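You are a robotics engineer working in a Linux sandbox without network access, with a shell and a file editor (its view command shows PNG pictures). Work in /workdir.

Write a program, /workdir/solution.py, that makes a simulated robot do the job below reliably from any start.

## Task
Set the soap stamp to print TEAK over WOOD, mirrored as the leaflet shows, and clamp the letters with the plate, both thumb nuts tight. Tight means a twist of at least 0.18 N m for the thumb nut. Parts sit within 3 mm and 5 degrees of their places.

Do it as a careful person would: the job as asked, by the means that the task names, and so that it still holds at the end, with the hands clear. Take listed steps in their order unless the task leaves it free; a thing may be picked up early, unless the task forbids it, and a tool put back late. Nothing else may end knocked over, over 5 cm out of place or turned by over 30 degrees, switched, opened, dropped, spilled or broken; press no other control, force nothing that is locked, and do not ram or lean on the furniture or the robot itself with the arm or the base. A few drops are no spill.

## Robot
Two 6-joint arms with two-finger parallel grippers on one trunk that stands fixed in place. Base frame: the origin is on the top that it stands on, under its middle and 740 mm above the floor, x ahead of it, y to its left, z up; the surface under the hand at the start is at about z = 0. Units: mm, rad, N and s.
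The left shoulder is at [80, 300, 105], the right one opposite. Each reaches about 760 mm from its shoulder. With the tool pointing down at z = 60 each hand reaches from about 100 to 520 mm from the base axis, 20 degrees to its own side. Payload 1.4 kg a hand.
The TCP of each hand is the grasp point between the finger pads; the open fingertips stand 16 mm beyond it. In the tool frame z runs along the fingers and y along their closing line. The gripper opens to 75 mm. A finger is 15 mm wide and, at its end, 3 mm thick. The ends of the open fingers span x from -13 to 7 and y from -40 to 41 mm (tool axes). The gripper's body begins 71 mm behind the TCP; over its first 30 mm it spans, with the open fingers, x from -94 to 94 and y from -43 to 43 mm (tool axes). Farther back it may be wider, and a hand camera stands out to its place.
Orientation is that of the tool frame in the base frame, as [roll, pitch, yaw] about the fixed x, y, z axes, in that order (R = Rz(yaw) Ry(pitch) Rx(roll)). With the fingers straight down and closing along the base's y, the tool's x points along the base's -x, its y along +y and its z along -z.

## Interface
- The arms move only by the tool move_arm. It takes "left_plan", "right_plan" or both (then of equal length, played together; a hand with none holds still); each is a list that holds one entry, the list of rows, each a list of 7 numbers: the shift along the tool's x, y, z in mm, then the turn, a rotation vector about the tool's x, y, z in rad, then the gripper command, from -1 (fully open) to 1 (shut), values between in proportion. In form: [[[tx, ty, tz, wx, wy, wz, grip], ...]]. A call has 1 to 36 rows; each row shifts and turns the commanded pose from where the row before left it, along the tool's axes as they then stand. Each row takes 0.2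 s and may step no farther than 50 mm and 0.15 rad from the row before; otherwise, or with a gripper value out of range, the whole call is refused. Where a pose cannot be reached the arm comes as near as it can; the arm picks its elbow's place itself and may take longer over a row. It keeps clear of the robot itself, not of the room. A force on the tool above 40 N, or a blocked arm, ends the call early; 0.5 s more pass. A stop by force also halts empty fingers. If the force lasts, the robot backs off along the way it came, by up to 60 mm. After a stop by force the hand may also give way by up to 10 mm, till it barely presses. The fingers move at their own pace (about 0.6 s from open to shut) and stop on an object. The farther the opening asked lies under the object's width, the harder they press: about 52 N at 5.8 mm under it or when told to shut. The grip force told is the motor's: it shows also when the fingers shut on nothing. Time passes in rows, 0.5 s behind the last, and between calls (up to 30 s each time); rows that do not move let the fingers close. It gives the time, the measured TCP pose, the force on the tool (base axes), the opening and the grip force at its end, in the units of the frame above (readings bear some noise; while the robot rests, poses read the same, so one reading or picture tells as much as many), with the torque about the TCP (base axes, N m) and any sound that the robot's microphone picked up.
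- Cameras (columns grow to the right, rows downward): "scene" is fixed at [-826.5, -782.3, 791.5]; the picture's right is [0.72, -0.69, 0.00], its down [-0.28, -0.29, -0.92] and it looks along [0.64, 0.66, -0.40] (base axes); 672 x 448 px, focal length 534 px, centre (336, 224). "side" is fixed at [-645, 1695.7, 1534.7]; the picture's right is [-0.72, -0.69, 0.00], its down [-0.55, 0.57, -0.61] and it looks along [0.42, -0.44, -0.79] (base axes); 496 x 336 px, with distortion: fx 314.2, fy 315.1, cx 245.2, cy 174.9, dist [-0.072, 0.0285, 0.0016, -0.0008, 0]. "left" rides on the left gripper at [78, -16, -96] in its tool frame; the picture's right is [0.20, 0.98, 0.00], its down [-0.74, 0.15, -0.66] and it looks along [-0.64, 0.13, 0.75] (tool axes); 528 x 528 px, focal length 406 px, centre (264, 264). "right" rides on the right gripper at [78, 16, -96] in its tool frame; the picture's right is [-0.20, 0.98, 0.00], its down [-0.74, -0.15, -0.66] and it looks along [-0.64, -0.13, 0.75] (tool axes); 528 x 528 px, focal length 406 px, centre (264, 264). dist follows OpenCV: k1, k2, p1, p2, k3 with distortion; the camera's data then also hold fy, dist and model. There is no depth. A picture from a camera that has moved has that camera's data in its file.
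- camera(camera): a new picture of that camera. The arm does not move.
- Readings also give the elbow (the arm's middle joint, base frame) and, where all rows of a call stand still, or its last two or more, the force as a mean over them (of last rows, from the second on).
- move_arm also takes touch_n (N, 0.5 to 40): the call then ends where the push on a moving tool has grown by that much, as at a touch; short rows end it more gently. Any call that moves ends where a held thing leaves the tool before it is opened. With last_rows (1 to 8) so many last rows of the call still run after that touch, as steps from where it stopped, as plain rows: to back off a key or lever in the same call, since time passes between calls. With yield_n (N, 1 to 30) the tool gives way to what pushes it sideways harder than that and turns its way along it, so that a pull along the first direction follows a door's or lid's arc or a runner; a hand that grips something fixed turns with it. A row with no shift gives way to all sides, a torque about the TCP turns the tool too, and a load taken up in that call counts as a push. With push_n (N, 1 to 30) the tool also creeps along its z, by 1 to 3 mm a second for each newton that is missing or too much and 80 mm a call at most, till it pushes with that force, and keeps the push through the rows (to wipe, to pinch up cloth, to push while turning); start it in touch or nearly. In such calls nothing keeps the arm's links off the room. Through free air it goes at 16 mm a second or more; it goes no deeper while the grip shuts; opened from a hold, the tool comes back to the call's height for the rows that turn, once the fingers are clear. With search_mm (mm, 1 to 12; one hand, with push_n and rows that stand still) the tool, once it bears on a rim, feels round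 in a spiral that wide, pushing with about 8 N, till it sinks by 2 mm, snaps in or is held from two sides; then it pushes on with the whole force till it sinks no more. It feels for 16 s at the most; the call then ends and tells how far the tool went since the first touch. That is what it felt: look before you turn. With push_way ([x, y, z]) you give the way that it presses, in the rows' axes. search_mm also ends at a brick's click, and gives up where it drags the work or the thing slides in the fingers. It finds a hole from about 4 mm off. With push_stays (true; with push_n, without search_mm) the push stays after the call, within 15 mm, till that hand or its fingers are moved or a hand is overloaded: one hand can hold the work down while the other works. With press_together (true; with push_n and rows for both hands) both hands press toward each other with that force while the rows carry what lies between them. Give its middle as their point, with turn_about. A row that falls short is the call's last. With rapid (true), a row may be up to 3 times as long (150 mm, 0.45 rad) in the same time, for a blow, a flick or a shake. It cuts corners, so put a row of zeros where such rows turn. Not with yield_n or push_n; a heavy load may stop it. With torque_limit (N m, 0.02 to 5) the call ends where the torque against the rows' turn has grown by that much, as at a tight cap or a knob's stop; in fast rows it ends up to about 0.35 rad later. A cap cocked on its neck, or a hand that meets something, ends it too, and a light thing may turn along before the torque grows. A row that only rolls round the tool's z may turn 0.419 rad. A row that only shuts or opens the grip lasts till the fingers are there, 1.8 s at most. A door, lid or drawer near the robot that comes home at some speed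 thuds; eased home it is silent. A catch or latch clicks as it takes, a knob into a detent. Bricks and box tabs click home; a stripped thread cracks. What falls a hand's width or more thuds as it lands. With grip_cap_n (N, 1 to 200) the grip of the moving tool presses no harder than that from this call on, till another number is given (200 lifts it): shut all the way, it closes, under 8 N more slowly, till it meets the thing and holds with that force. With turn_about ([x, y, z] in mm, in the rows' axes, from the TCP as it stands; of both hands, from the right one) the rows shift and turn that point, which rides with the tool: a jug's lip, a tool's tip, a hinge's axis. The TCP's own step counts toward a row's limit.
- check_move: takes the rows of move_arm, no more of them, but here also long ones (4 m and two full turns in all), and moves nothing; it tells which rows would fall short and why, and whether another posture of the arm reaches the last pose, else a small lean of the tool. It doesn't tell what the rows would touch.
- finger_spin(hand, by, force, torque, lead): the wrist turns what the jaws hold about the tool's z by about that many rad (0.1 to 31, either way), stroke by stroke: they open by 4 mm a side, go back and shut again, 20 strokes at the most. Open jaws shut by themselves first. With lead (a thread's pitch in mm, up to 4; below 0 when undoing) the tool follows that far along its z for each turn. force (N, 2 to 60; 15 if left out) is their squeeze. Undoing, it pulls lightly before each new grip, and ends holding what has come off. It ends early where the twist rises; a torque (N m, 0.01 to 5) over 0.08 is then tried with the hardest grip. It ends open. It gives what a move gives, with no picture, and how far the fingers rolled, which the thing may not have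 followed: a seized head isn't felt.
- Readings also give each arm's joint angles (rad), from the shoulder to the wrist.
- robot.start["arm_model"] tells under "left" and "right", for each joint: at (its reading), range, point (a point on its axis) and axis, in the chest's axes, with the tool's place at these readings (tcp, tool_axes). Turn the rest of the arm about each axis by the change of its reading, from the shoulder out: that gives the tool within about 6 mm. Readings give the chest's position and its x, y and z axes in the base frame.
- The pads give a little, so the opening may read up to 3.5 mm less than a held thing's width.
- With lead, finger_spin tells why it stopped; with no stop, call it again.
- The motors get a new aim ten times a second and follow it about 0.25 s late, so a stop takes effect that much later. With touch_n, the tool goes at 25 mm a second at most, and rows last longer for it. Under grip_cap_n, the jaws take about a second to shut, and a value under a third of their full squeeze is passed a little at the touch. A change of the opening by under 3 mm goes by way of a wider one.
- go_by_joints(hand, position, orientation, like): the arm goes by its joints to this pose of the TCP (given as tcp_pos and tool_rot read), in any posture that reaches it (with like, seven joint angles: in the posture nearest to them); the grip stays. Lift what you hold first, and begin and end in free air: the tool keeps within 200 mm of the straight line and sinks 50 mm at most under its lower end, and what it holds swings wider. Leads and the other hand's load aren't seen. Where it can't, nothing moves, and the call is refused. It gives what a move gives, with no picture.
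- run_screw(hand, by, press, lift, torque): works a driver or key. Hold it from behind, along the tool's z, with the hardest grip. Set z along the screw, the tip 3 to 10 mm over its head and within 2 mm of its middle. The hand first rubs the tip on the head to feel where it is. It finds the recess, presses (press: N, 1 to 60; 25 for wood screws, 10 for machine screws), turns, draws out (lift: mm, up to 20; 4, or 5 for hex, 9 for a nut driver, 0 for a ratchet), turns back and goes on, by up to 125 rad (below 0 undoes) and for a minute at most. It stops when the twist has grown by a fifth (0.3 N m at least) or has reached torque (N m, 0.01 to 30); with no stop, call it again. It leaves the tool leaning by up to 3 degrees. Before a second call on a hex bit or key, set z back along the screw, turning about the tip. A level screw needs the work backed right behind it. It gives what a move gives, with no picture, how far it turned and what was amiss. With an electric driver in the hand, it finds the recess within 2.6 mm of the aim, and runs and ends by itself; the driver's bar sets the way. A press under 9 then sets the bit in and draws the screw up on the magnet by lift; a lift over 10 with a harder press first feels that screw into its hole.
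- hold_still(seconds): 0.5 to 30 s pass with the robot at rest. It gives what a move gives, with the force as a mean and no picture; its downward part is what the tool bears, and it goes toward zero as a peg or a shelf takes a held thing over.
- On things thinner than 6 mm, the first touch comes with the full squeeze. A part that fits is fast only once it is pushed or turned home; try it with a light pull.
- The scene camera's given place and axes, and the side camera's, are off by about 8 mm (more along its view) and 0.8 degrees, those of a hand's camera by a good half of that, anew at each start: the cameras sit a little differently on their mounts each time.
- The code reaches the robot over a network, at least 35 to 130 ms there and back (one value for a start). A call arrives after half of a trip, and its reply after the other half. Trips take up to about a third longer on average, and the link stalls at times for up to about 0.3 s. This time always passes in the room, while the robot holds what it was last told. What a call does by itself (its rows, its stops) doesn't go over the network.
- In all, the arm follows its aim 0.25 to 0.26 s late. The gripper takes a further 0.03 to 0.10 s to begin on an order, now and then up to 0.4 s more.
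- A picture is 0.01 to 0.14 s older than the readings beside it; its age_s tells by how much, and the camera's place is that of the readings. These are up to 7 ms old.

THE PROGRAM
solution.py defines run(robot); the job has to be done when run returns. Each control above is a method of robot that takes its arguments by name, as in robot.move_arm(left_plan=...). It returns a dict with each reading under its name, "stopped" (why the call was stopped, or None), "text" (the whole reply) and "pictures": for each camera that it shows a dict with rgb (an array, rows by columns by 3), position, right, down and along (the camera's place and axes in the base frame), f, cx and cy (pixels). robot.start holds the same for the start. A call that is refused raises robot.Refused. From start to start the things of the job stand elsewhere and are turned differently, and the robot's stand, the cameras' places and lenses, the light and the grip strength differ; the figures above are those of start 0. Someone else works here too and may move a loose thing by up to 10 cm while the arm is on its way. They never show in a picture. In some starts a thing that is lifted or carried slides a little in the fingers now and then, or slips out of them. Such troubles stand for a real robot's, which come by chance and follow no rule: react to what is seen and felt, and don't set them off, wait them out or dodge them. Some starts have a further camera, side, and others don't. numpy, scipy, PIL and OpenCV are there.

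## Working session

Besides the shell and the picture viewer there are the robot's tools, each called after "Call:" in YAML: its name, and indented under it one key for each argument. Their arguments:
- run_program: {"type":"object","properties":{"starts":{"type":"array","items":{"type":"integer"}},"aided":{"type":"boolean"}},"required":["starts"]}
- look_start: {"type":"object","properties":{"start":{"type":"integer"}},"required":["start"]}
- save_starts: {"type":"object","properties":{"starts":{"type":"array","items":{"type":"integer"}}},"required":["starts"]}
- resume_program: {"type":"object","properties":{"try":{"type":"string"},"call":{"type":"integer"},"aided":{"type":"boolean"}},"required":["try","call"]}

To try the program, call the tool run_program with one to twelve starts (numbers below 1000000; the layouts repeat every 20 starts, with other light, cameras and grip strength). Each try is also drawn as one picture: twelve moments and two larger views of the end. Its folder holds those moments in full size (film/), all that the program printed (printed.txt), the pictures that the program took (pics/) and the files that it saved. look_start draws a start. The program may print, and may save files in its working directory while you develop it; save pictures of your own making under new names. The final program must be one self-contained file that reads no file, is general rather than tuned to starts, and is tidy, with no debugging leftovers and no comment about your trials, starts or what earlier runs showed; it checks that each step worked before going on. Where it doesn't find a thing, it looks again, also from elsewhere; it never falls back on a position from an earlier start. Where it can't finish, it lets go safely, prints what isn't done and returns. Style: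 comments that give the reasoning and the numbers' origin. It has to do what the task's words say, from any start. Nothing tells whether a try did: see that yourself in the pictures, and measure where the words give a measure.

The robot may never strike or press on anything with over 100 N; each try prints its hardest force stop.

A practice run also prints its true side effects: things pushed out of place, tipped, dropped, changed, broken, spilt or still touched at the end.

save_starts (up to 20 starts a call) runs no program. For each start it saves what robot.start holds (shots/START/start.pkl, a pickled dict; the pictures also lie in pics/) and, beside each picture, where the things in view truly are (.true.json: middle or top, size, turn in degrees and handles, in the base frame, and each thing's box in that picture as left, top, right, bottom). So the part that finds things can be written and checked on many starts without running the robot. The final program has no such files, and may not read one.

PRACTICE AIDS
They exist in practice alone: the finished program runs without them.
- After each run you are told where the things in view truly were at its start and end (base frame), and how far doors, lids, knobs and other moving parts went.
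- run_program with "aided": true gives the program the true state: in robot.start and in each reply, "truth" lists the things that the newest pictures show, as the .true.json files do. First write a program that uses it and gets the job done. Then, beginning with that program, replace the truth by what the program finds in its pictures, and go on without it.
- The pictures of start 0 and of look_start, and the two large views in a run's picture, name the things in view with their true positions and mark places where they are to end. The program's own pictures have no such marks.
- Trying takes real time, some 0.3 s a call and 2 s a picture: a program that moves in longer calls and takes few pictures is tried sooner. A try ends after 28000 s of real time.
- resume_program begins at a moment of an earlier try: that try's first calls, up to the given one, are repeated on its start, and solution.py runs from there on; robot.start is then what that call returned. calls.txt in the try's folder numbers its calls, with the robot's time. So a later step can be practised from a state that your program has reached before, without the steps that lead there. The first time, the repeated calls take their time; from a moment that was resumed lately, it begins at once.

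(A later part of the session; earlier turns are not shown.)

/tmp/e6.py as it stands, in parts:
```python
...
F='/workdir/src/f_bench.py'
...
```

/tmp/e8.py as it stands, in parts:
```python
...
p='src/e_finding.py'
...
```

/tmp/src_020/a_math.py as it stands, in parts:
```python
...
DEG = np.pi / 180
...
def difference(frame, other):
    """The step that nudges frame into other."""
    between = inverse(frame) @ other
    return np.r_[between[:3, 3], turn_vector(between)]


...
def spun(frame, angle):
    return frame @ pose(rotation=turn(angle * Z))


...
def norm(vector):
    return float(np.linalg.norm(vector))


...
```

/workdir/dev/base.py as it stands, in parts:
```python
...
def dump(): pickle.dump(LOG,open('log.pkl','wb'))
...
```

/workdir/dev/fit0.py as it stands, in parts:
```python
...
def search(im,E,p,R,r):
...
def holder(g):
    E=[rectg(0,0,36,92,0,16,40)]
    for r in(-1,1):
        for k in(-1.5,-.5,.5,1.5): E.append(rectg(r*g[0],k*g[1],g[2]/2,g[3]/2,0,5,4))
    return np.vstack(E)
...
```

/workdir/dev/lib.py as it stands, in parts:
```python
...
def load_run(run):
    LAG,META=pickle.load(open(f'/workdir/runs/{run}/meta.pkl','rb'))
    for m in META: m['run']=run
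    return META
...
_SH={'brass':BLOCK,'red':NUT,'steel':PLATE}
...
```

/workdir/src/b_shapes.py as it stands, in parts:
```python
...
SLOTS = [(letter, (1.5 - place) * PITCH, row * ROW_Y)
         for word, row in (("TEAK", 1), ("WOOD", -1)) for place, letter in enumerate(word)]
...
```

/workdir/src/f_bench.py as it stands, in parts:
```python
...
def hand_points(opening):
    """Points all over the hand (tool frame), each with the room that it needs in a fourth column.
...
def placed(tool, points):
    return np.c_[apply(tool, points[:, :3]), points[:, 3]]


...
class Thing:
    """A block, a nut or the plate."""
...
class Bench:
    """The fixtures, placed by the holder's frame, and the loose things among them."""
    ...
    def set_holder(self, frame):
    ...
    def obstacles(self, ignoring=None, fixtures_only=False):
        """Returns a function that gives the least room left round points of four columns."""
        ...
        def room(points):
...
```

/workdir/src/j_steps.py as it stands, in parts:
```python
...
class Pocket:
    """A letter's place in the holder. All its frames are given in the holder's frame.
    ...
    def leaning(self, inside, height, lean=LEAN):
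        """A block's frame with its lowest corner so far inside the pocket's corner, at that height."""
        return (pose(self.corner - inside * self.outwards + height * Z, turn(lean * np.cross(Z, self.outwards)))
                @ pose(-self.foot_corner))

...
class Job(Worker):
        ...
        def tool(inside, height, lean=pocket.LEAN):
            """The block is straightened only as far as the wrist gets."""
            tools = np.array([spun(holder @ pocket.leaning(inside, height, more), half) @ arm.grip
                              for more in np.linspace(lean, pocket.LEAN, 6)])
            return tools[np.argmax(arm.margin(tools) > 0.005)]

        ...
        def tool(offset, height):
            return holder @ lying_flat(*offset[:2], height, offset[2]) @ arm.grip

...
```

View /workdir/pics/m.png

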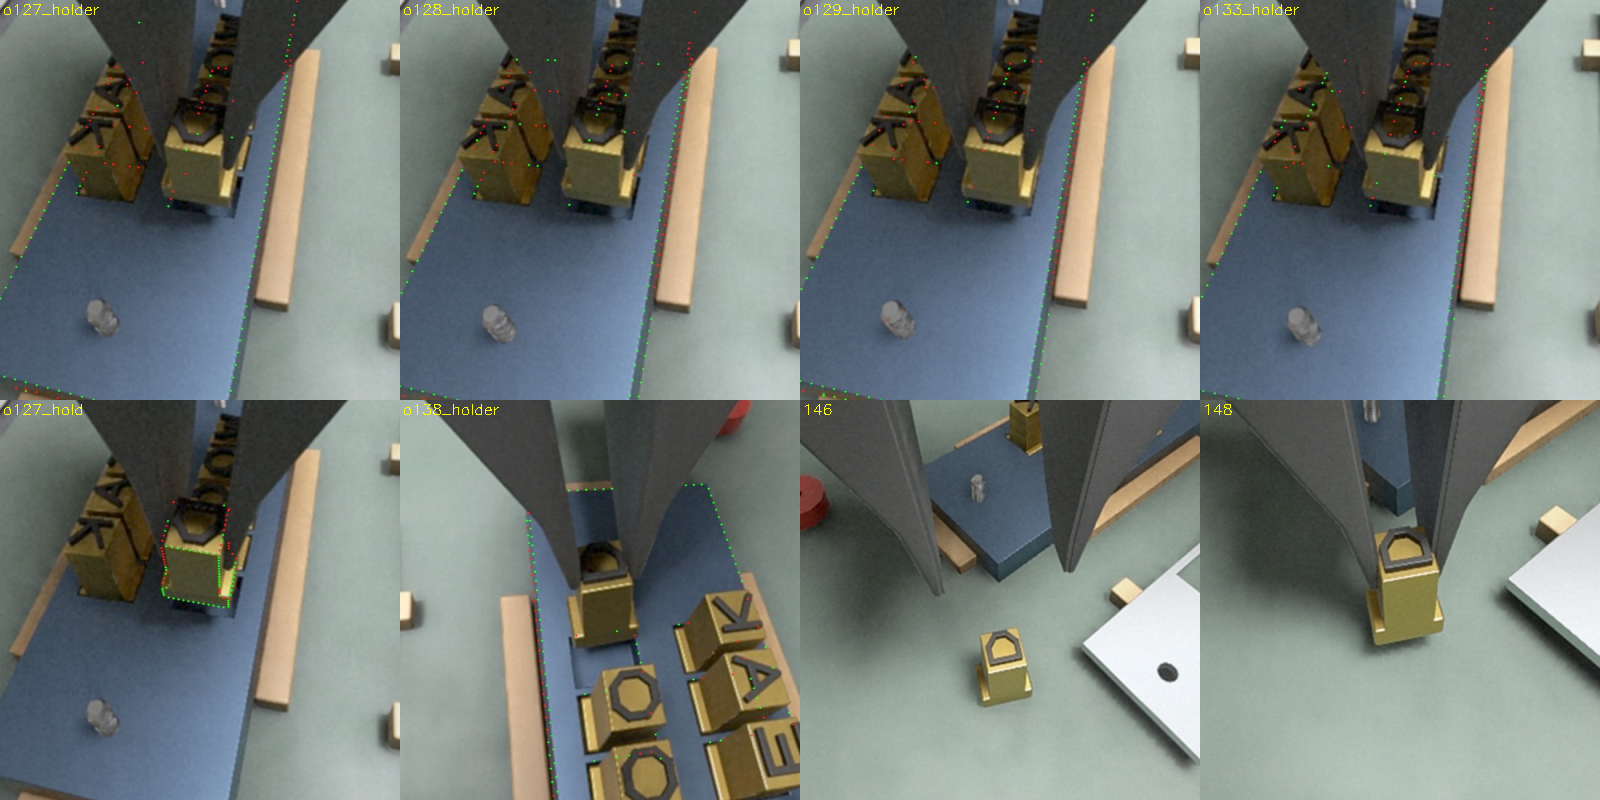

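```bash
cd /workdir && cat > /tmp/t4.py <<'E'
import glob,re,numpy as np
rows=[]
for f in sorted(glob.glob('runs/02[02]_*/log.txt')+glob.glob('runs/019_*/log.txt')):
    L=open(f).read().split('\n');cur=None
    for l in L:
        m=re.match(r'\[c(\d+) p(\d+) t\d+\]\s+(over|touch|slid|down|straight) \[(.*?)\] f \[(.*?)\]',l)
        if m:
            v=np.array(m[4].split(),float);F=np.array(m[5].split(),float)
            if m[3]=='over': cur=dict(run=f[5:16],c=int(m[1]),downs=[],ok=None,hf=hf);rows.append(cur)
            elif m[3]=='touch': cur['touch']=(v[2],F[2])
            elif m[3]=='down': cur['downs'].append((v,F[2]))
            elif m[3]=='straight': cur['st']=v
        m=re.search(r'fit holder ([\d.]+) (\d+)',l)
        if m: hf=float(m[1]),int(m[2])
        m=re.search(r'letter (\w) ([\d.]+) ([\d.]+)',l)
        if m and cur and cur['ok'] is None: cur['ok']=float(m[2])
print(len(rows))
T=np.array([r['touch'] for r in rows if 'touch' in r]);print('touch with f>5',np.percentile(T[T[:,1]>5,0],[0,1,5,50,95,99,100]),(T[:,1]>5).sum())
acc=[r for r in rows if r['ok'] is not None and r['downs']]
D=np.array([r['downs'][-1][0][2] for r in acc]);print('accepted',len(D),np.percentile(D,[0,1,5,25,50,75,95,99,100]))
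for r in rows:
    if r['downs'] and (r['ok'] is None or r['downs'][-1][0][2]>-6 or len(r['downs'])>1): print(r['run'],r['c'],'touch',r['touch'],[(tuple(float(x) for x in d[0]),float(d[1])) for d in r['downs']],r['ok'],r['hf'])
E
python3 /tmp/t4.py | sed 's/np.float64//g'
```

```text
314
touch with f>5 [-4.23   -4.0892 -3.75   -2.28    1.784   4.3048  4.66  ] 209
accepted 262 [-13.     -11.8778 -11.1595  -9.55    -8.635   -7.8275  -6.4905  -5.1466
  -4.37  ]
019_start41 116 touch ((-0.54), (8.4)) [((1.24, -2.2, -2.18), 10.2), ((-1.35, -4.2, -2.57), 12.71)] None (0.98, 129)
019_start41 127 touch ((-1.09), (7.8)) [((0.73, -1.49, -2.51), 11.3), ((-2.05, -3.78, -2.89), 13.5)] None (0.98, 134)
019_start41 138 touch ((-0.08), (10.6)) [((2.47, -1.63, -2.13), 12.2), ((-0.86, -2.64, -2.27), 14.1)] None (0.99, 133)
019_start41 193 touch ((-3.83), (6.7)) [((-1.09, 4.11, -4.76), 15.6), ((-0.43, 1.71, -9.76), 4.2)] 0.8 (0.76, 97)
019_start41 215 touch ((-3.75), (9.1)) [((-1.56, 2.95, -4.45), 15.27), ((-0.81, 0.29, -7.75), 8.68)] 0.63 (0.64, 76)
019_start41 265 touch ((-3.14), (7.8)) [((-1.47, 2.36, -3.6), 16.76), ((-0.08, -0.39, -7.91), 5.29)] 0.65 (0.63, 70)
019_start42 203 touch ((-2.01), (3.71)) [((-0.35, 2.45, -2.31), 8.51), ((-0.27, 0.42, -2.67), 8.31)] None (0.96, 171)
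019_start42 214 touch ((-1.95), (7.6)) [((-0.44, 0.54, -2.78), 9.32), ((-0.27, -1.05, -7.03), 2.72)] 0.92 (0.97, 173)
019_start42 256 touch ((-1.61), (6.61)) [((2.64, 0.8, -2.15), 15.52), ((2.07, -0.47, -8.16), 8.71)] 0.84 (0.77, 40)
019_start44 74 touch ((0.66), (12.2)) [((0.68, 3.98, -4.47), 8.0)] 0.93 (0.88, 161)
019_start44 147 touch ((-1.16), (10.89)) [((1.64, 0.9, -1.08), 13.11), ((0.23, 1.55, -7.24), 6.49)] 0.81 (0.98, 131)
019_start44 169 touch ((-2.8), (8.1)) [((0.13, 1.96, -3.24), 15.69), ((0.35, 1.91, -3.61), 15.69)] None (0.81, 78)
019_start46 79 touch ((-2.32), (6.69)) [((2.39, 0.76, -2.74), 10.8), ((0.53, 0.84, -9.11), 4.51)] 0.65 (0.97, 145)
019_start49 208 touch ((-2.52), (9.9)) [((3.07, 1.68, -3.01), 14.51), ((0.74, 0.59, -8.17), 3.11)] 0.91 (0.98, 196)
019_start49 231 touch ((-0.27), (10.58)) [((2.61, 1.28, -0.38), 16.98), ((2.49, 0.0, -5.54), 5.5)] 0.82 (0.62, 50)
019_start50 123 touch ((-2.28), (2.59)) [((3.8, -3.9, -1.75), 5.09), ((0.71, 0.13, -8.47), 1.99)] 0.9 (0.81, 91)
019_start50 149 touch ((-1.03), (8.2)) [((3.85, 0.03, -0.07), 12.9), ((1.59, 0.05, -6.13), 8.1)] None (0.97, 152)
019_start50 175 touch ((3.05), (9.99)) [((3.78, 0.05, -2.08), 4.89), ((3.14, -0.25, -2.07), 3.2)] None (0.82, 82)
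019_start50 186 touch ((2.82), (8.0)) [((3.29, 0.34, -2.26), 4.19), ((3.23, 0.2, -2.09), 3.79)] None (0.79, 81)
019_start50 197 touch ((2.21), (9.08)) [((3.68, -0.21, -3.36), 3.59), ((3.6, -0.3, -3.06), 3.39)] None (0.79, 84)
019_start50 208 touch ((1.76), (7.48)) [((2.68, 0.23, -3.58), 3.29), ((2.79, 0.33, -3.96), 4.39)] None (0.79, 85)
019_start50 219 touch ((1.16), (8.08)) [((2.93, 0.01, -4.37), 3.29)] 0.88 (0.79, 88)
019_start51 230 touch ((-3.34), (11.5)) [((2.39, 2.44, -4.04), 16.11), ((2.13, 0.66, -3.62), 15.71)] None (0.98, 194)
019_start51 261 touch ((1.63), (8.8)) [((-2.13, 1.07, 1.17), 13.2), ((-3.39, 0.02, 1.77), 11.39)] None (0.59, 47)
019_start51 272 touch ((2.84), (8.8)) [((-1.93, 1.1, 2.48), 9.41), ((-3.91, -0.12, 2.76), 7.7)] None (0.61, 52)
019_start51 283 touch ((2.43), (13.1)) [((0.59, 2.63, 2.28), 9.01), ((-2.18, 0.98, 2.62), 11.89)] None (0.58, 49)
019_start51 294 touch ((1.4), (11.1)) [((-1.59, 0.54, 1.19), 11.3), ((-3.72, 0.45, 1.3), 10.1)] None (0.55, 44)
019_start51 305 touch ((-1.33), (6.52)) [((2.71, -0.06, -5.63), -0.54)] 0.86 (0.56, 47)
020_start45 218 touch ((-2.8), (6.3)) [((-0.36, 1.9, -3.78), 10.6), ((-0.35, 1.51, -4.38), 13.8)] None (0.76, 93)
020_start45 287 touch ((-0.52), (8.7)) [((3.16, -0.63, -5.67), 6.2)] 0.82 (0.61, 54)
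020_start49 199 touch ((0.11), (10.2)) [((0.68, -0.47, -5.55), 5.0)] 0.91 (0.98, 196)
020_start51 193 touch ((-2.95), (3.31)) [((0.94, 0.09, -3.81), 13.51), ((1.22, -1.27, -8.41), 3.8)] 0.94 (0.98, 190)
020_start52 235 touch ((-0.42), (15.01)) [((-0.52, 2.07, -0.96), 24.59), ((-0.94, -1.44, -5.11), 11.61)] 0.72 (0.58, 92)
020_start53 98 touch ((-1.9), (7.3)) [((1.01, 0.13, -2.06), 10.9), ((-0.09, 0.05, -8.15), 2.7)] 0.72 (0.99, 144)
020_start54 208 touch ((-3.63), (3.51)) [((-1.66, 1.57, -5.55), 8.58), ((-1.42, 1.06, -5.93), 9.58)] None (0.84, 110)
020_start54 219 touch ((-4.05), (3.19)) [((-0.49, 0.43, -5.71), 8.88), ((-1.19, 0.86, -5.54), 6.99)] None (0.8, 101)
020_start54 230 touch ((-3.48), (6.31)) [((0.49, 1.65, -5.17), 7.89), ((-0.62, 1.95, -5.13), 7.18)] None (0.58, 74)
020_start54 241 touch ((-3.42), (-0.0)) [((-3.05, -0.35, -5.27), 8.49), ((-3.11, -2.5, -5.32), 11.4)] None (0.67, 88)
020_start55 173 touch ((-1.58), (8.49)) [((0.52, -0.1, -2.02), 9.01), ((0.39, -0.65, -7.29), 1.91)] 0.95 (0.98, 192)
020_start56 210 touch ((-0.76), (9.77)) [((2.18, 0.06, -5.44), 5.99)] 0.82 (0.57, 47)
020_start57 205 touch ((-4.19), (5.72)) [((-0.01, 2.68, -4.9), 16.25), ((-0.18, 2.61, -5.24), 17.36)] None (0.77, 84)
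020_start57 216 touch ((-4.35), (4.6)) [((0.25, 2.6, -5.22), 15.37), ((0.27, 2.26, -5.25), 17.37)] None (0.66, 69)
020_start57 262 touch ((-3.13), (6.91)) [((-0.19, 1.88, -3.84), 15.17), ((-0.48, 1.8, -3.97), 17.98)] None (0.73, 104)
020_start57 273 touch ((-3.11), (5.7)) [((-0.54, 1.13, -3.81), 14.86), ((0.91, -0.95, -9.36), 5.49)] 0.66 (0.72, 101)
020_start58 241 touch ((-4.89), (4.31)) [((0.28, 2.62, -5.39), 12.17), ((1.16, 0.24, -8.08), 8.57)] 0.68 (0.8, 82)
020_start59 261 touch ((-1.5), (11.7)) [((1.5, 1.61, -2.0), 13.7), ((1.06, -1.07, -6.95), 4.4)] 0.92 (0.98, 188)
020_start59 307 touch ((-4.82), (3.1)) [((-0.07, 2.41, -6.28), 13.99), ((1.16, 0.88, -11.17), 5.59)] 0.64 (0.61, 70)
022_start80 229 touch ((-2.26), (0.4)) [((-0.97, -1.45, -5.24), 6.68), ((-2.31, -1.84, -4.47), 8.22)] None (0.61, 46)
022_start80 261 touch ((-1.96), (9.01)) [((2.13, 1.96, -2.79), 15.28), ((1.13, 2.38, -2.88), 14.69)] None (0.68, 72)
022_start80 272 touch ((-2.35), (10.31)) [((2.9, 3.63, -2.73), 14.5), ((-0.39, 2.42, -3.11), 15.09)] None (0.65, 69)
022_start80 283 touch ((-2.08), (10.3)) [((1.69, 4.58, -2.28), 12.08), ((-1.52, 3.02, -2.86), 13.78)] None (0.62, 64)
022_start81 169 touch ((-3.4), (5.6)) [((-0.92, 3.07, -3.78), 14.29), ((-1.03, 2.6, -3.94), 15.89)] None (0.71, 91)
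022_start82 205 touch ((-2.0), (8.29)) [((0.45, 2.27, -2.66), 9.71), ((0.08, 0.35, -7.6), 2.21)] 0.92 (0.96, 175)
022_start83 240 touch ((-0.87), (8.9)) [((-0.73, 1.36, -1.33), 10.63), ((0.02, -0.34, -6.49), 2.01)] 0.89 (0.98, 189)
022_start89 318 touch ((-1.12), (7.1)) [((2.56, 1.58, -1.11), 12.9), ((-0.25, -0.57, -6.83), 1.7)] 0.92 (0.98, 189)
022_start89 402 touch ((-1.94), (6.9)) [((-2.31, 2.24, -2.48), 14.8), ((-2.14, 1.9, -2.47), 12.3)] None (0.59, 83)
022_start89 413 touch ((-4.84), (3.71)) [((-0.68, -0.06, -6.61), 11.67), ((-0.76, 0.12, -6.48), 12.67)] None (0.69, 92)
022_start89 424 touch ((-3.97), (1.0)) [((-1.46, 1.14, -5.62), 12.37), ((-1.55, 1.03, -5.52), 13.05)] None (0.71, 94)
022_start89 435 touch ((-3.33), (4.51)) [((-1.72, 0.92, -5.76), 9.17), ((-2.09, 0.85, -6.16), 9.58)] None (0.71, 92)
022_start89 446 touch ((-3.77), (4.91)) [((-1.38, 0.19, -5.79), 10.46), ((-1.13, 0.13, -6.01), 9.56)] None (0.71, 96)
022_start89 457 touch ((-4.09), (1.29)) [((-1.8, 0.98, -6.27), 11.39), ((-2.13, 0.64, -6.44), 10.57)] None (0.72, 96)
022_start89 468 touch ((-3.61), (4.21)) [((-2.03, 1.26, -6.08), 9.07), ((-1.5, 0.95, -6.07), 10.78)] None (0.7, 92)
022_start89 494 touch ((4.48), (21.39)) [((2.93, 3.74, 4.53), 16.8), ((3.92, 2.59, 4.37), 19.5)] None (0.75, 60)
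022_start89 505 touch ((4.36), (22.01)) [((7.39, 3.06, 4.36), 17.51), ((4.72, 0.55, -1.7), 11.0)] None (0.75, 39)
022_start89 516 touch ((-2.93), (2.75)) [((4.65, 0.69, -4.25), 6.68), ((4.75, 0.97, -4.59), 5.53)] None (0.68, 42)
022_start89 527 touch ((3.67), (15.11)) [((5.79, 3.13, 4.77), 12.81), ((4.07, 0.41, -1.05), 8.3)] None (0.62, 48)
022_start89 538 touch ((4.66), (19.35)) [((7.94, 2.57, 5.68), 16.43), ((5.11, -0.47, 0.0), 11.41)] None (0.62, 50)
022_start89 549 touch ((2.46), (15.7)) [((5.9, 2.58, 2.5), 16.7), ((3.7, 0.27, -3.37), 7.7)] None (0.69, 55)
022_start89 560 touch ((1.8), (15.2)) [((2.91, 0.9, -3.7), 9.51), ((3.19, 0.71, -3.94), 9.0)] None (0.66, 52)
022_start91 94 touch ((-3.09), (5.7)) [((-1.29, -2.49, -4.34), 13.0), ((-1.08, -2.86, -3.73), 8.5)] None (0.99, 138)
022_start91 194 touch ((-0.19), (11.7)) [((3.07, 0.56, 0.09), 15.6), ((0.9, -1.73, -5.17), 3.8)] 0.94 (0.98, 189)
022_start91 267 touch ((-0.88), (11.3)) [((-1.93, 2.85, -1.41), 14.3), ((-2.09, 1.71, -1.02), 13.4)] None (0.55, 60)
022_start94 79 touch ((-1.91), (5.52)) [((0.43, 0.3, -4.72), 13.1), ((0.06, 0.42, -5.02), 14.0)] None (0.97, 133)
022_start94 90 touch ((-2.23), (6.41)) [((-1.32, 0.8, -5.09), 11.01), ((-1.88, 0.98, -5.18), 11.8)] None (0.85, 131)
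022_start94 101 touch ((-2.59), (6.31)) [((-2.99, 0.47, -5.2), 11.8), ((-3.6, 0.69, -4.99), 12.41)] None (0.85, 131)
022_start94 112 touch ((-2.2), (4.51)) [((-4.28, -0.4, -4.51), 11.09), ((-3.36, -1.11, -4.63), 9.3)] None (0.92, 130)
022_start96 193 touch ((-0.92), (8.32)) [((-0.02, 0.86, -0.9), 10.03), ((-2.59, -0.13, -6.6), 2.43)] 0.82 (0.56, 70)
```

```bash
cd /workdir && cat > /tmp/t5.py <<'E'
def dbg(*a):pass
exec(open('/workdir/dev/lib.py').read())
import re,collections
rows=[]
for f in sorted(glob.glob('runs/022_*/log.txt')+glob.glob('runs/020_*/log.txt')):
    L=open(f).read().split('\n');cur=None;k=0
    for l in L:
        m=re.match(r'\[c(\d+) p(\d+) t\d+\]\s+(over|touch|slid|down|straight) \[(.*?)\] f \[(.*?)\]',l)
        if m:
            v=np.array(m[4].split(),float)
            if m[3]=='over': cur=dict(run=f[5:16],pic=int(m[2]),hf=hf)
            elif m[3] in('down','straight'): cur['end']=v;cur['kind']=m[3]
        m=re.search(r'fit holder ([\d.]+) (\d+) \[(.*?)\] \[(.*?)\]',l)
        if m: hf=float(m[1]),int(m[2]),np.array(m[3].split(),float),np.array(m[4].split(),float)*DEG
        m=re.search(r'letter (\w) ([\d.]+) ([\d.]+)',l)
        if m and cur and k<8 and m[1]==SLOTS[k][0]:
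            p=Pocket(*SLOTS[k]);k+=1;cur['k']=k-1
            e=cur['end']*(-p.outwards+Z)-np.array([.4,.4,-7])*(-p.outwards+Z);used=cur['hf'][0]>.55 and cur['hf'][1]>24
            dd=cur['hf'][2]+np.cross(cur['hf'][3],p.corner)
            cur['efit']=e if used else e-dd;cur['eprior']=e+dd if used else e;rows.append(cur);cur=None
pickle.dump(rows,open('/tmp/ins.pkl','wb'))
for lo,hi in((0,.55),(.55,.7),(.7,.85),(.85,.95),(.95,1.01)):
    R=[r for r in rows if lo<r['hf'][0]<=hi]
    if R:
        a=np.array([r['efit'] for r in R]);b=np.array([r['eprior'] for r in R]);print(lo,hi,len(R),'fit',a.mean(0),a.std(0),'prior',b.mean(0),b.std(0),'mix',((a+b)/2).std(0))
print(collections.Counter((r['k'],r['hf'][0]>.85) for r in rows))
E
python3 /tmp/t5.py; cat src/c_vision.py | sed -n '95,255p'
```

```text
0 0.55 2 fit [1.53 0.07 0.91] [0.76 0.5  0.84] prior [-0.28  1.02  0.2 ] [0.37 1.06 2.36] mix [0.57 0.28 1.6 ]
0.55 0.7 43 fit [ 0.43  0.22 -1.57] [1.41 1.04 2.08] prior [ 0.61  1.36 -1.56] [1.18 0.74 1.6 ] mix [1.05 0.77 1.7 ]
0.7 0.85 43 fit [ 0.23  0.02 -2.24] [0.84 0.97 1.35] prior [ 0.12  0.24 -1.48] [1.15 1.09 1.33] mix [0.83 0.95 1.31]
0.85 0.95 16 fit [ 0.86 -0.13 -0.92] [0.85 0.93 0.99] prior [ 0.89 -0.22 -0.4 ] [1.13 1.11 0.87] mix [0.94 0.93 0.87]
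0.95 1.01 80 fit [ 0.44 -0.29 -1.45] [0.81 0.83 1.26] prior [ 0.15 -0.19 -0.88] [1.19 0.84 1.12] mix [0.93 0.77 1.16]
Counter({(2, True): 23, (6, False): 23, (5, False): 21, (7, False): 21, (1, True): 20, (3, True): 20, (0, True): 15, (4, True): 14, (4, False): 9, (0, False): 8, (3, False): 3, (1, False): 3, (5, True): 2, (7, True): 2})
        mask = self.blank()
        for frame, shape in things:
            self.paint(mask, frame, shape.solids)
        return cv2.dilate(mask, np.ones((border, border), np.uint8))

    def open_view(self, things=(), border=3):
        """Pixels that neither the hand nor these things cover."""
        mask = self.finger_mask() | self.cover(things, border)
        self.paint(mask, self.hand, [np.array(list(itertools.product((-50, 9), (-70, 70), (-56, -110))), float)])
        mask[:2] = mask[-2:] = mask[:, :2] = mask[:, -2:] = 1
        return cv2.dilate(mask, np.ones((5, 5), np.uint8)) == 0

    @staticmethod
    def well_inside(view):
        return cv2.erode(np.uint8(view), np.ones((31, 31), np.uint8), borderValue=0) > 0

    def look_up(self, mask, pixels):
        column, row = np.clip(np.round(pixels), 0, self.size - 1).astype(int).T
        return mask[row, column]

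    def across(self, pixels, normals, offsets):
        """Colours along each normal, averaged over a little of the edge."""
        along = np.c_[normals[:, 1], -normals[:, 0]]
        total = 0
        for aside in (-1.2, 0, 1.2):
            at = np.float32((pixels + aside * along)[:, None] + offsets[:, None] * normals[:, None])
            total = total + cv2.remap(self.rgb, at[..., 0], at[..., 1], cv2.INTER_LINEAR,
                                      borderMode=cv2.BORDER_REPLICATE)
        return total / 3

    def normals(self, frame, points, directions, outwards):
        pixels = self.project(frame, points)
        along = unit(self.project(frame, points + 0.1 * directions) - pixels)
        normals = np.c_[-along[:, 1], along[:, 0]]
        leaving = ((self.project(frame, points + 0.1 * outwards) - pixels) * normals).sum(1)
        return pixels, normals * np.where(leaving < 0, -1, 1)[:, None]


def strongest(evidence, sharpness, offsets, reach):
    """For each row, the offset of the best peak of evidence, set finely by the peak of sharpness."""
    peaks = np.zeros(evidence.shape, bool)
    peaks[:, 2:-2] = (evidence[:, 2:-2] >= evidence[:, 1:-3]) & (evidence[:, 2:-2] > evidence[:, 3:-1])
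    worth = np.where(peaks & (evidence > 1), np.sqrt(np.abs(evidence)), 0) * np.exp(-0.5 * (offsets / reach) ** 2)
    close = np.abs(np.arange(len(offsets)) - worth.argmax(1)[:, None]) <= 2
    best = np.clip(np.where(close, sharpness, -np.inf).argmax(1), 1, len(offsets) - 2)
    before, at, after = (sharpness[np.arange(len(best)), best + i] for i in (-1, 0, 1))
    fine = np.clip(0.25 * (before - after) / np.minimum(before - 2 * at + after, -1e-6), -0.25, 0.25)
    return offsets[best] + fine, worth.max(1) > 0


def match_edges(shot, shape, frame, view, reach, folds):
    """Finds the shape's visible edges within reach pixels of where the frame puts them."""
    points, directions, face, other, kind = np.split(shape.edges, [3, 6, 9, 12], axis=1)
    eye = inverse(frame)[:3, 3]
    facing, other_facing = ((unit(eye - points) * normal).sum(1) for normal in (face, other))
    rim = kind[:, 0] == RIM
    outline = (facing * other_facing < 0) & (~rim | (facing > 0) & (shape.colour != "blue"))
    fold = (facing > 0.06) & (other_facing > 0.06) & ((face * other).sum(1) < 0.7)      # blunt ones don't show
    outwards = np.where(outline[:, None], face + other, other)
    if len(shape.solids) > 1:       # an outline in front of the part itself has no change of hue
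        outline &= ~shape.meets(eye, points + 0.4 * outwards, beyond=True)
    if len(shape.bulk) > 1:
        hidden = shape.meets(eye, points)
        outline, fold = outline & ~hidden, fold & ~hidden
    wanted = (outline & (folds | ~rim) | fold & folds) & shot.look_up(view, shot.project(frame, points))
    if wanted.sum() < 8:
        return None
    points, outline, rim = points[wanted], outline[wanted, None], rim[wanted, None]
    pixels, normals = shot.normals(frame, points, directions[wanted], outwards[wanted])
    offsets = np.arange(-reach - 2, reach + 2.01, 0.5)
    colours = shot.across(pixels, normals, offsets)
    hue = shot.channel(shape.colour, colours)
    change = colours[:, 2:] - colours[:, :-2]
    brightness = colours.mean(2)[:, 1:-1] + 12
    # The wall of an opening is darker than the face round it. 1 is what stands out of the grain.
    sharpness = np.where(rim, -change.mean(2), np.linalg.norm(change, axis=2) / np.sqrt(3))
    leaves_part = np.maximum((hue[:, :-2] - hue[:, 2:]) / 0.02, -glare(colours[:, :-2]) * change.mean(2) / 8)
    evidence = np.where(outline & ~rim, leaves_part, sharpness / brightness / 0.04)
    found_at, found = strongest(evidence, sharpness, offsets[1:-1], reach)
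    return points[found], (pixels + normals * found_at[:, None])[found], normals[found], len(points)


class Fit:
    """A frame in the camera's frame, with how well the picture bears it out."""

    def __init__(self, frame, information, matched, expected):
        self.frame, self.information, self.matched = frame, information, matched
        self.share = matched / max(expected, 1)


def align(shot, matcher, frame, guess, trust, stages):
    """Moves the frame till its edges lie on those that the matcher finds, drawn towards the guess."""
    for reach, folds in stages:
        matches = matcher(frame, reach, folds)
        if matches is None or len(matches[0]) < 6:
            return Fit(guess, np.zeros((6, 6)), 0, 1)
        points, pixels, normals, expected = matches
        spread = max(0.5, reach / 4)
        for _ in range(3):
            misses = ((pixels - shot.project(frame, points)) * normals).sum(1)
            seen = apply(frame, points)
            slope = np.c_[normals, -(normals * seen[:, :2]).sum(1) / seen[:, 2]] * shot.focal / seen[:, 2:]
            slope = slope @ frame[:3, :3]
            slopes = np.c_[slope, np.cross(points, slope)]
            # Neighbours on an edge err alike, so each counts for a quarter; outliers for less.
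            weight = 0.25 / (spread ** 2 + misses ** 2)
            information = (slopes.T * weight) @ slopes
            frame = nudged(frame, np.linalg.solve(
                information + trust, slopes.T @ (weight * misses) + trust @ difference(frame, guess)))
    return Fit(frame, information, int((np.abs(misses) < 0.9).sum()), expected)


def fit_shape(shot, shape, guess, trust, reach, view=None, restarts=0):
    """Fits a shape from a guess that is within about reach pixels; poor fits are tried anew."""
    view = shot.open_view() if view is None else view

    def matcher(frame, within, folds):
        return match_edges(shot, shape, frame, view, within, folds)

    coarse = [(r, False) for r in (35, 25, 14, 8, 5) if r <= reach]
    fine = [(3, True), (2, True), (2, True)]
    best = align(shot, matcher, guess, guess, trust, coarse + [(4, True)] * (reach >= 4) + fine)
    scatter = np.linalg.cholesky(np.linalg.inv(trust + weights(2, 2, 1.5, *[1.5 / np.ptp(shape.corners)] * 3)))
    dice = np.random.default_rng(0)
    for _ in range(restarts):
        if best.share > 0.85:
            break
        again = align(shot, matcher, nudged(best.frame, scatter @ dice.normal(size=6)), guess, trust,
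                      [(7, True), (5, True)] + fine)
        best = again if again.matched > best.matched else best
    return best


def fit_fingers(shots):
    """The tool's frame in the camera's, from the outline of the open fingers in these shots."""
    first = shots[0]
    rows = []
    for outline, sign in zip(FINGER_OUTLINES, HANDED[first.side] * np.array([1, -1])):
        corners = (outline + (0, first.opening / 2, 0)) * (1, sign, 1)
        lines = [(0, 1, 2, Z), (1, 2, 8, Y), (2, 3, 8, Y), (4, 5, 12, -X - Y)]
        for start, end, count, outwards in lines + [(0, 4, 3, Z - Y)] * int(sign != HANDED[first.side]):
            along = corners[end] - corners[start]
            for share in (np.arange(count) + 1) / (count + 1) * (0.65 if end == 3 else 1):
                rows.append(np.r_[corners[start] + share * along, unit(along), outwards * (1, sign, 1)])
    points, directions, outwards = np.split(np.array(rows), 3, axis=1)

    def matcher(frame, reach, _):
        # The fingers are darker than the ground, and they alone stand still from shot to shot.
        pixels, normals = first.normals(frame, points, directions, outwards)
        offsets = np.arange(-reach - 2, reach + 2.01, 0.5)
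        grey = np.percentile([shot.across(pixels, normals, offsets).mean(2) for shot in shots], 70, axis=0)
        rise = grey[:, 2:] - grey[:, :-2]
        found_at, found = strongest(rise / 3, rise, offsets[1:-1], reach)
        return points[found], (pixels + normals * found_at[:, None])[found], normals[found], len(points)

    # The mount is off by about 5 mm but only 0.3 degrees an axis.
    guess = inverse(MOUNT[first.side])
    return align(first, matcher, guess, guess, weights(6, 6, 8, 0.002, 0.002, 0.002),
                 [(reach, False) for reach in (50, 35, 20, 10, 5, 3, 2)])
```

```bash
cd /workdir && cat > /tmp/t6.py <<'E'
def dbg(*a):pass
exec(open('/workdir/dev/lib.py').read())
import re,os
for run in sorted(os.path.basename(p) for p in glob.glob('runs/022_*')+glob.glob('runs/020_*')):
    L=open(f'runs/{run}/log.txt').read().split('\n');M={m['pic']:m for m in load_run(run)};k=0;ev=[]
    for l in L:
        m=re.match(r'\[c(\d+) p(\d+) t\d+\]\s+(over|down) \[(.*?)\] f',l)
        if m and m[3]=='over': ev.append([int(m[2]),k,False,None])
        if m and m[3]=='down': ev[-1][3]=m[4]
        m=re.search(r'letter (\w) ([\d.]+) ([\d.]+)',l)
        if m and ev and k<8 and m[1]==SLOTS[k][0] and not ev[-1][2]: ev[-1][2]=True;k+=1
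    for pic,k,ok,dn in ev:
        m=M[pic];b=Bench();b.set_holder(m['holder'])
        if k>7: continue
        for c,f,l,ip in m['things']:
            if ip: t=Thing(_SH[c],f);t.in_place=True;b.things.append(t)
        p=Pocket(*SLOTS[k]);room=b.obstacles();g=m['grip'];tool=m['camera']@m['hand']
        half=min(p.halves,key=lambda h:norm(difference(spun(b.holder@p.seat,h)@g,tool)[3:]))
        r=[room(placed(spun(b.holder@F,half)@g,hand_points(14.5))) for F in (p.leaning(p.INSIDES[0],-2),p.leaning(0,-5),p.seat)]
        print(run,pic,k,ok,*['%.1f'%x for x in r],(tool[:3,0]@b.holder[:3,:2]).round(1).tolist(),dn)
E
python3 /tmp/t6.py > /tmp/t6.txt; python3 - <<'E'
import numpy as np
R=[l.split() for l in open('/tmp/t6.txt')]
for lo,hi in((-9,-1),(-1,0),(0,.7),(.7,1.5),(1.5,3),(3,99)):
    for col in (4,5,6):
        s=[r for r in R if lo<=float(r[col])<hi];print((lo,hi),len(s),sum(r[3]=='False' for r in s),end=' | ')
    print()
E
grep False /tmp/t6.txt
```

```text
(-9, -1) 0 0 | (-9, -1) 0 0 | (-9, -1) 20 13 | 
(-1, 0) 0 0 | (-1, 0) 0 0 | (-1, 0) 34 3 | 
(0, 0.7) 2 1 | (0, 0.7) 0 0 | (0, 0.7) 20 4 | 
(0.7, 1.5) 6 3 | (0.7, 1.5) 2 2 | (0.7, 1.5) 15 4 | 
(1.5, 3) 54 13 | (1.5, 3) 8 8 | (1.5, 3) 27 0 | 
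(3, 99) 159 20 | (3, 99) 211 27 | (3, 99) 105 13 | 
020_start45 73 4 False 17.5 14.5 12.6 [-1.0, -0.0] -0.35  1.51 -4.38
020_start51 39 1 False 5.1 8.0 4.0 [1.0, 0.0] None
020_start54 57 4 False 17.8 15.5 13.6 [-1.0, 0.0] None
020_start54 67 5 False 2.7 5.3 0.3 [-0.9, 0.0] -1.42  1.06 -5.93
020_start54 68 5 False 2.8 5.1 0.3 [-0.9, 0.0] -1.19  0.86 -5.54
020_start54 69 5 False 2.5 4.8 0.1 [-0.9, 0.0] -0.62  1.95 -5.13
020_start54 70 5 False 2.5 4.8 0.0 [-0.9, 0.0] -3.11 -2.5  -5.32
020_start56 64 5 False 4.2 6.5 -0.1 [-1.0, 0.0] None
020_start57 68 6 False 3.8 6.2 -0.6 [-1.0, -0.0] -0.18  2.61 -5.24
020_start57 69 6 False 4.0 6.2 -0.6 [-1.0, 0.0]  0.27  2.26 -5.25
020_start57 79 7 False 4.7 6.6 0.8 [-1.0, -0.0] -0.48  1.8  -3.97
020_start59 75 3 False 7.1 10.2 6.4 [0.9, 0.0] None
022_start80 74 5 False 6.1 9.2 5.3 [1.0, -0.0] -2.31 -1.84 -4.47
022_start80 80 6 False 4.7 7.6 0.9 [-1.0, 0.0]  1.13  2.38 -2.88
022_start80 81 6 False 4.5 7.6 0.8 [-1.0, 0.0] -0.39  2.42 -3.11
022_start80 82 6 False 4.6 7.5 1.0 [-1.0, 0.0] -1.52  3.02 -2.86
022_start81 57 4 False 17.1 14.5 12.6 [-1.0, -0.0] -1.03  2.6  -3.94
022_start89 127 7 False 1.8 2.6 -1.5 [-1.0, -0.0] -2.14  1.9  -2.47
022_start89 128 7 False 2.0 2.3 -2.3 [-1.0, -0.0] -0.76  0.12 -6.48
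022_start89 129 7 False 2.0 2.4 -2.3 [-1.0, -0.0] -1.55  1.03 -5.52
022_start89 130 7 False 1.9 2.0 -2.5 [-1.0, -0.0] -2.09  0.85 -6.16
022_start89 131 7 False 1.6 2.0 -2.0 [-1.0, -0.0] -1.13  0.13 -6.01
022_start89 132 7 False 1.7 2.1 -1.8 [-1.0, 0.0] -2.13  0.64 -6.44
022_start89 133 7 False 1.7 2.2 -2.0 [-1.0, 0.0] -1.5   0.95 -6.07
022_start89 138 7 False 7.8 11.1 6.7 [1.0, 0.0] 3.92 2.59 4.37
022_start89 139 7 False 7.4 10.8 6.3 [1.0, 0.0]  4.72  0.55 -1.7 
022_start89 140 7 False 8.4 11.7 7.4 [1.0, -0.0]  4.75  0.97 -4.59
022_start89 141 7 False 6.9 10.2 6.0 [1.0, 0.0]  4.07  0.41 -1.05
022_start89 142 7 False 8.3 11.6 7.3 [1.0, 0.0]  5.11 -0.47  0.  
022_start89 143 7 False 8.2 11.4 7.0 [1.0, 0.0]  3.7   0.27 -3.37
022_start89 144 7 False 8.1 11.2 6.6 [1.0, 0.0]  3.19  0.71 -3.94
022_start91 37 1 False 2.8 4.9 -1.2 [-1.0, -0.0] -1.08 -2.86 -3.73
022_start91 82 6 False 1.7 4.0 -1.3 [-1.0, 0.0] -2.09  1.71 -1.02
022_start94 33 1 False 1.1 2.9 -1.1 [-1.0, 0.0]  0.06  0.42 -5.02
022_start94 34 1 False 1.4 3.2 -1.2 [-1.0, 0.0] -1.88  0.98 -5.18
022_start94 35 1 False 0.7 1.1 -1.7 [-1.0, 0.0] -3.6   0.69 -4.99
022_start94 36 1 False 0.2 1.0 -1.7 [-1.0, -0.0] -3.36 -1.11 -4.63
```

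```bash
cd /workdir && awk -F'[c ]' '{c=$2+0} c>=481 && c<=530' runs/022_start89/log.txt | cut -c1-170 | head -60; awk -F'[c ]' '{c=$2+0} c>=569 && c<=610' runs/022_start89/log.txt | cut -c1-170 | head -40
```

```text
[c482 p134 t1122] PLAN brass D 3.16 w2.0 [261.  89.  26.] yaw -45 tilt 0 | true  d  d=[-0.9  3.6  0.4] yaw -45.0 tilt 0
[c482 p134 t1122]      right direct 28.0 1.2 [0. 0. 0.] grip [-1.5  0.  36. ] z [ 0.  0. -1.] joints [ 70.  43.  62.  69.  90. -66.] cpu 98
[c485 p135 t1133]   take D 3.42 w5.5 [ 3.17 -1.55 -0.92] [ 0.  -0.  -2.6] | true  d  d=[ 0.3  0.2 -0.6] yaw -45.0 tilt 0
[c487 p136 t1135]   take D 3.39 w4.1 [ 4.36 -0.61 -1.09] [-0.   -0.   -2.24] | true  d  d=[ 1.8  0.1 -0.7] yaw -45.0 tilt 0
[c489 p136 t1138]   grip w 13.1 miss [ 0.17 -0.1   0.78] [-0.16  0.06 -0.18] f [-1.7 -2.5  0.1]
[c491 p137 t1140]   fit hold 0.69 36 [ 2.71 -0.42 -1.01] [ 0.64 -0.71 -0.84]
[c493 p138 t1144]   fit hold 0.77 40 [-0.24  0.6  -0.72] [ 0.68 -0.39 -0.6 ]
[c493 p138 t1144]   fit holder 0.75 60 [0.94 1.76 0.3 ] [-0.08  0.01 -0.82]
[c494 p138 t1145]     over [-0.15  2.25  6.95] f [-2.86 -1.31  8.5 ]
[c495 p138 t1147]   LAG right [-0.35  0.31 11.05] [ 0.95 -0.87  0.16] [-3.1  4.3 21.4]
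[c495 p138 t1147]     touch [2.06 4.03 4.48] f [-4.19 -3.28 21.39]
[c496 p138 t1150]   LAG right [ 4.2  -2.83  3.47] [ 1.11  0.78 -0.19] [ 0.4 -2.   3.2]
[c496 p138 t1150]     slid [-0.33  1.46  6.68] f [1.98 0.47 3.2 ]
[c497 p138 t1156]   LAG right [ 3.18 -3.4   9.58] [ 2.14  0.98 -0.15] [ 0.5  3.  16.8]
[c497 p138 t1156]     down [2.93 3.74 4.53] f [-3.02  0.37 16.8 ]
[c499 p138 t1163]   LAG right [ 4.25 -4.62  3.26] [ 1.53  1.31 -0.28] [-1.2 -2.3  2.8]
[c499 p138 t1163]     slid [0.29 0.41 6.56] f [ 2.34 -1.12  2.8 ]
[c500 p138 t1169]   LAG right [ 2.28 -4.4   9.28] [ 1.8   0.98 -0.09] [ 0.   1.7 19.5]
[c500 p138 t1169]     down [3.92 2.59 4.37] f [-1.7  -0.09 19.5 ]
[c504 p139 t1176]   fit hold 0.76 41 [-1.64 -1.   -0.3 ] [-0.8   5.52 -0.47]
[c504 p139 t1176]   fit holder 0.75 39 [0.15 0.01 0.26] [ 0.12 -0.07 -0.39]
[c505 p139 t1178]     over [1.36 3.08 7.27] f [ 0.59 -3.17  4.61]
[c506 p139 t1180]   LAG right [-0.53  0.37 10.72] [ 1.03 -0.17 -0.11] [-3.5  5.6 22. ]
[c506 p139 t1180]     touch [2.56 4.02 4.36] f [-5.47 -3.61 22.01]
[c507 p139 t1184]   LAG right [ 3.58 -6.11  2.41] [ 1.16  1.52 -0.25] [-0.9 -2.8  2.6]
[c507 p139 t1184]     slid [3.4  0.95 5.82] f [ 2.83 -0.82  2.6 ]
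[c508 p139 t1190]   LAG right [ 2.11 -6.93  9.11] [ 2.42  2.4  -0.19] [-0.9  3.5 17.5]
[c508 p139 t1190]     down [7.39 3.06 4.36] f [-3.45 -0.96 17.51]
[c510 p139 t1196]   LAG right [ 2.35 -6.48  0.62] [ 0.93  1.62 -0.14] [ 0.1 -2.2  0.1]
[c510 p139 t1196]     slid [ 2.33 -1.9   4.15] f [2.2  0.16 0.1 ]
[c511 p139 t1202]     down [ 4.72  0.55 -1.7 ] f [-2.38 -0.14 11.  ]
[c512 p139 t1207]   LAG right [-2.56 -2.54 -4.93] [-0.7   0.37  0.49] [ 0.3 -1.7  0.6]
[c513 p139 t1208]   LAG right [ -1.14  -0.01 -10.41] [-0.5  -0.02 -0.11] [ 0.8 -3.6 -8. ]
[c514 p139 t1209]   LAG right [-1.89 -6.96 -5.75] [-1.01  1.69  0.56] [  1.1  -8.2 -11.3]
[c515 p140 t1209]   fit hold 0.88 35 [-0.86 -0.3   0.48] [-1.24 -1.32  0.26]
[c515 p140 t1209]   fit holder 0.68 42 [-1.82 -0.47  3.6 ] [ 0.3   0.69 -0.24]
[c516 p140 t1211]   LAG right [-5.35 -0.08 -4.44] [-1.56  0.29  0.33] [ 0.2 -1.8 -8.3]
[c516 p140 t1211]     over [ 4.35 -1.03  0.22] f [ 1.89  0.2  -8.28]
[c517 p140 t1212]     touch [ 5.14  1.35 -2.93] f [-3.74  0.22  2.75]
[c518 p140 t1215]   LAG right [ 1.39 -5.24  5.18] [ 1.02  1.47 -0.44] [-2.4 -5.9 -1.7]
[c518 p140 t1215]     slid [ 2.52 -1.31  1.37] f [ 5.98 -2.26 -1.62]
[c519 p140 t1221]   LAG right [ 0.37 -4.79  7.73] [ 1.62  1.57 -0.08] [-0.4  1.9  6.7]
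[c519 p140 t1221]     down [ 4.65  0.69 -4.25] f [-1.97 -0.41  6.68]
[c521 p140 t1228]   LAG right [ 1.95 -6.    4.67] [ 1.57  1.63 -0.59] [-0.4 -4.3 -0.3]
[c521 p140 t1228]     slid [ 1.92 -1.81  0.78] f [ 4.31 -0.29 -0.25]
[c522 p140 t1234]   LAG right [ 0.57 -4.89  7.43] [ 1.74  1.57 -0.08] [-2.  -1.9  5.5]
[c522 p140 t1234]     down [ 4.75  0.97 -4.59] f [ 1.88 -1.92  5.53]
[c526 p141 t1241]   fit hold 0.83 44 [ 0.61 -0.42 -0.76] [-0.19  1.62 -0.43]
[c526 p141 t1241]   fit holder 0.62 48 [-0.11 -0.79 -0.28] [ 0.32 -0.02 -0.05]
[c527 p141 t1242]     over [1.38 5.09 8.15] f [-2.31  0.68  4.9 ]
[c528 p141 t1244]   LAG right [ 1.42 -3.08  9.83] [ 1.95  1.   -0.59] [-2.2  2.6 15.1]
[c528 p141 t1244]     touch [5.73 5.46 3.67] f [-2.55 -2.17 15.11]
[c529 p141 t1247]   LAG right [ 3.05 -4.36  3.63] [ 1.47  1.53 -0.39] [-1.1 -3.1  2.9]
[c529 p141 t1247]     slid [1.75 0.7  6.26] f [ 3.12 -1.01  2.9 ]
[c530 p141 t1253]   LAG right [ 2.06 -5.46 10.34] [ 2.55  2.13 -0.28] [-1.1  0.1 12.8]
[c530 p141 t1253]     down [5.79 3.13 4.77] f [-0.07 -1.03 12.81]
[c570 p145 t1375]   fit hold 0.85 46 [-0.14  0.08 -0.2 ] [ 0.03 -0.05  0.43]
[c571 p145 t1377]   LAG right [-1.99 -1.67  7.95] [-0.47  0.58 -0.01] [-0.7 -2.5 12. ]
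[c571 p145 t1377]   down at [263.  87.  50.] dz 3.88 f [-0.7 -2.5 12. ]
[c574 p145 t1381] PLAN brass D 3.39 w2.0 [257.  89.  26.] yaw 150 tilt 0 | true  d  d=[-4.2  1.7  0.4] yaw 153.0 tilt 0
[c574 p145 t1381]      right direct 28.0 1.2 [0. 0. 0.] grip [-1.5  0.  36. ] z [ 0.  0. -1.] joints [58. 39. 69. 67. 90. 87.] cpu 102
[c576 p146 t1383]   take D 3.61 w4.6 [-2.88  0.25  0.11] [-0.   -0.   -0.42] | true  d  d=[-1.8  0.1  0.5] yaw 153.0 tilt 0
[c578 p147 t1385]   take D 3.52 w5.4 [-5.57 -0.28 -0.54] [-0.   -0.   -0.95] | true  d  d=[ 0.8 -0.7 -0.2] yaw 153.0 tilt 0
[c580 p147 t1388]   grip w 12.9 miss [0.6  0.32 1.32] [-0.04  0.02  0.06] f [0.1 1.7 2.2]
[c582 p148 t1389]   fit hold 0.85 53 [ 1.11  0.68 -0.11] [-0.56 -0.08  1.23]
[c584 p149 t1396]   fit hold 0.88 67 [0.28 0.31 0.3 ] [-0.39 -3.49  0.29]
[c584 p149 t1396]   fit holder 0.63 49 [-1.63  2.29 -2.38] [-0.03 -0.34 -0.05]
[c585 p149 t1398]     over [3.17 3.86 3.83] f [-1.82  0.66  0.01]
[c586 p149 t1400]     touch [ 4.11  3.67 -1.33] f [-2.03 -0.65  8.81]
[c587 p149 t1402]     slid [ 1.81 -2.21 -0.85] f [ 3.02 -0.83 -0.42]
[c588 p149 t1408]     down [ 2.86 -0.77 -6.49] f [-1.47  0.06  5.71]
[c589 p149 t1411]     straight [ 2.91 -0.54 -5.94] f [-0.36 -0.31  5.1 ]
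[c594 p150 t1416]   fit holder 0.86 51 [ 0.47  0.61 -0.45] [-0.28  0.3   0.59]
[c594 p150 t1416]    letter D 0.83 0.83
[c594 p150 t1416] STATE letters at call 594
[c597 p151 t1420]   fit holder 0.86 86 [ 0.74  1.4  -0.21] [-0.03 -0.26 -0.08]
[c597 p151 t1420]    letter T 0.93 0.93
[c597 p151 t1420]    letter E 0.83 0.83
[c597 p151 t1420]    letter A 0.9 0.9
[c597 p151 t1420]    letter K 0.86 0.86
[c597 p151 t1420]    letter W 0.83 0.83
[c597 p151 t1420]    letter O 0.86 0.86
[c597 p151 t1420]    letter O 0.85 0.85
[c597 p151 t1420]    letter D 0.79 0.79
[c597 p151 t1420] PLAN steel None 0.00 w0.0 [218. -32.  22.] yaw -91 tilt 0 | true  pl d=[ 0.  -0.  -0.5] yaw -90.0 tilt 0
[c597 p151 t1420]      right direct 71.0 1.2 [0. 0. 0.] grip [ 1.5 -0.  17.5] z [ 0.  0. -1.] joints [ 64.  19. 101.  54.  91. -25.] cpu 103
[c600 p152 t1424]   fit holder 0.96 99 [ 0.89  0.16 -0.43] [-0.24  0.31  0.45]
[c602 p153 t1427]   fit plate 0.99 220 [ 0.65  0.33 -0.98] [ 0.38  0.28 -0.11]
[c602 p153 t1427]   take None 0.00 w3.1 [ 0.66  0.31 -0.98] [-0.   -0.   -0.11] | true  pl d=[ 0.3 -0.7 -1.5] yaw -90.0 tilt 0
[c604 p154 t1429]   fit plate 0.96 219 [-0.16  0.16 -0.21] [ 0.25  0.13 -0.02]
[c604 p154 t1429]   take None 0.00 w3.9 [ 0.51  0.46 -1.19] [ 0.   -0.   -0.13] | true  pl d=[ 0.5 -0.5 -1.7] yaw -90.0 tilt 0
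[c606 p154 t1432]   grip w 57.3 miss [-0.5  -0.64  0.77] [-0.08  0.2  -0.03] f [-0.4 -2.1  1.3]
[c608 p155 t1433]   fit hold 0.80 169 [ 0.17 -0.22  0.19] [ 0.09  0.17 -0.09]
[c610 p156 t1436]   fit hold 0.80 141 [ 0.03 -0.   -0.03] [-0.04  0.08  0.14]
```

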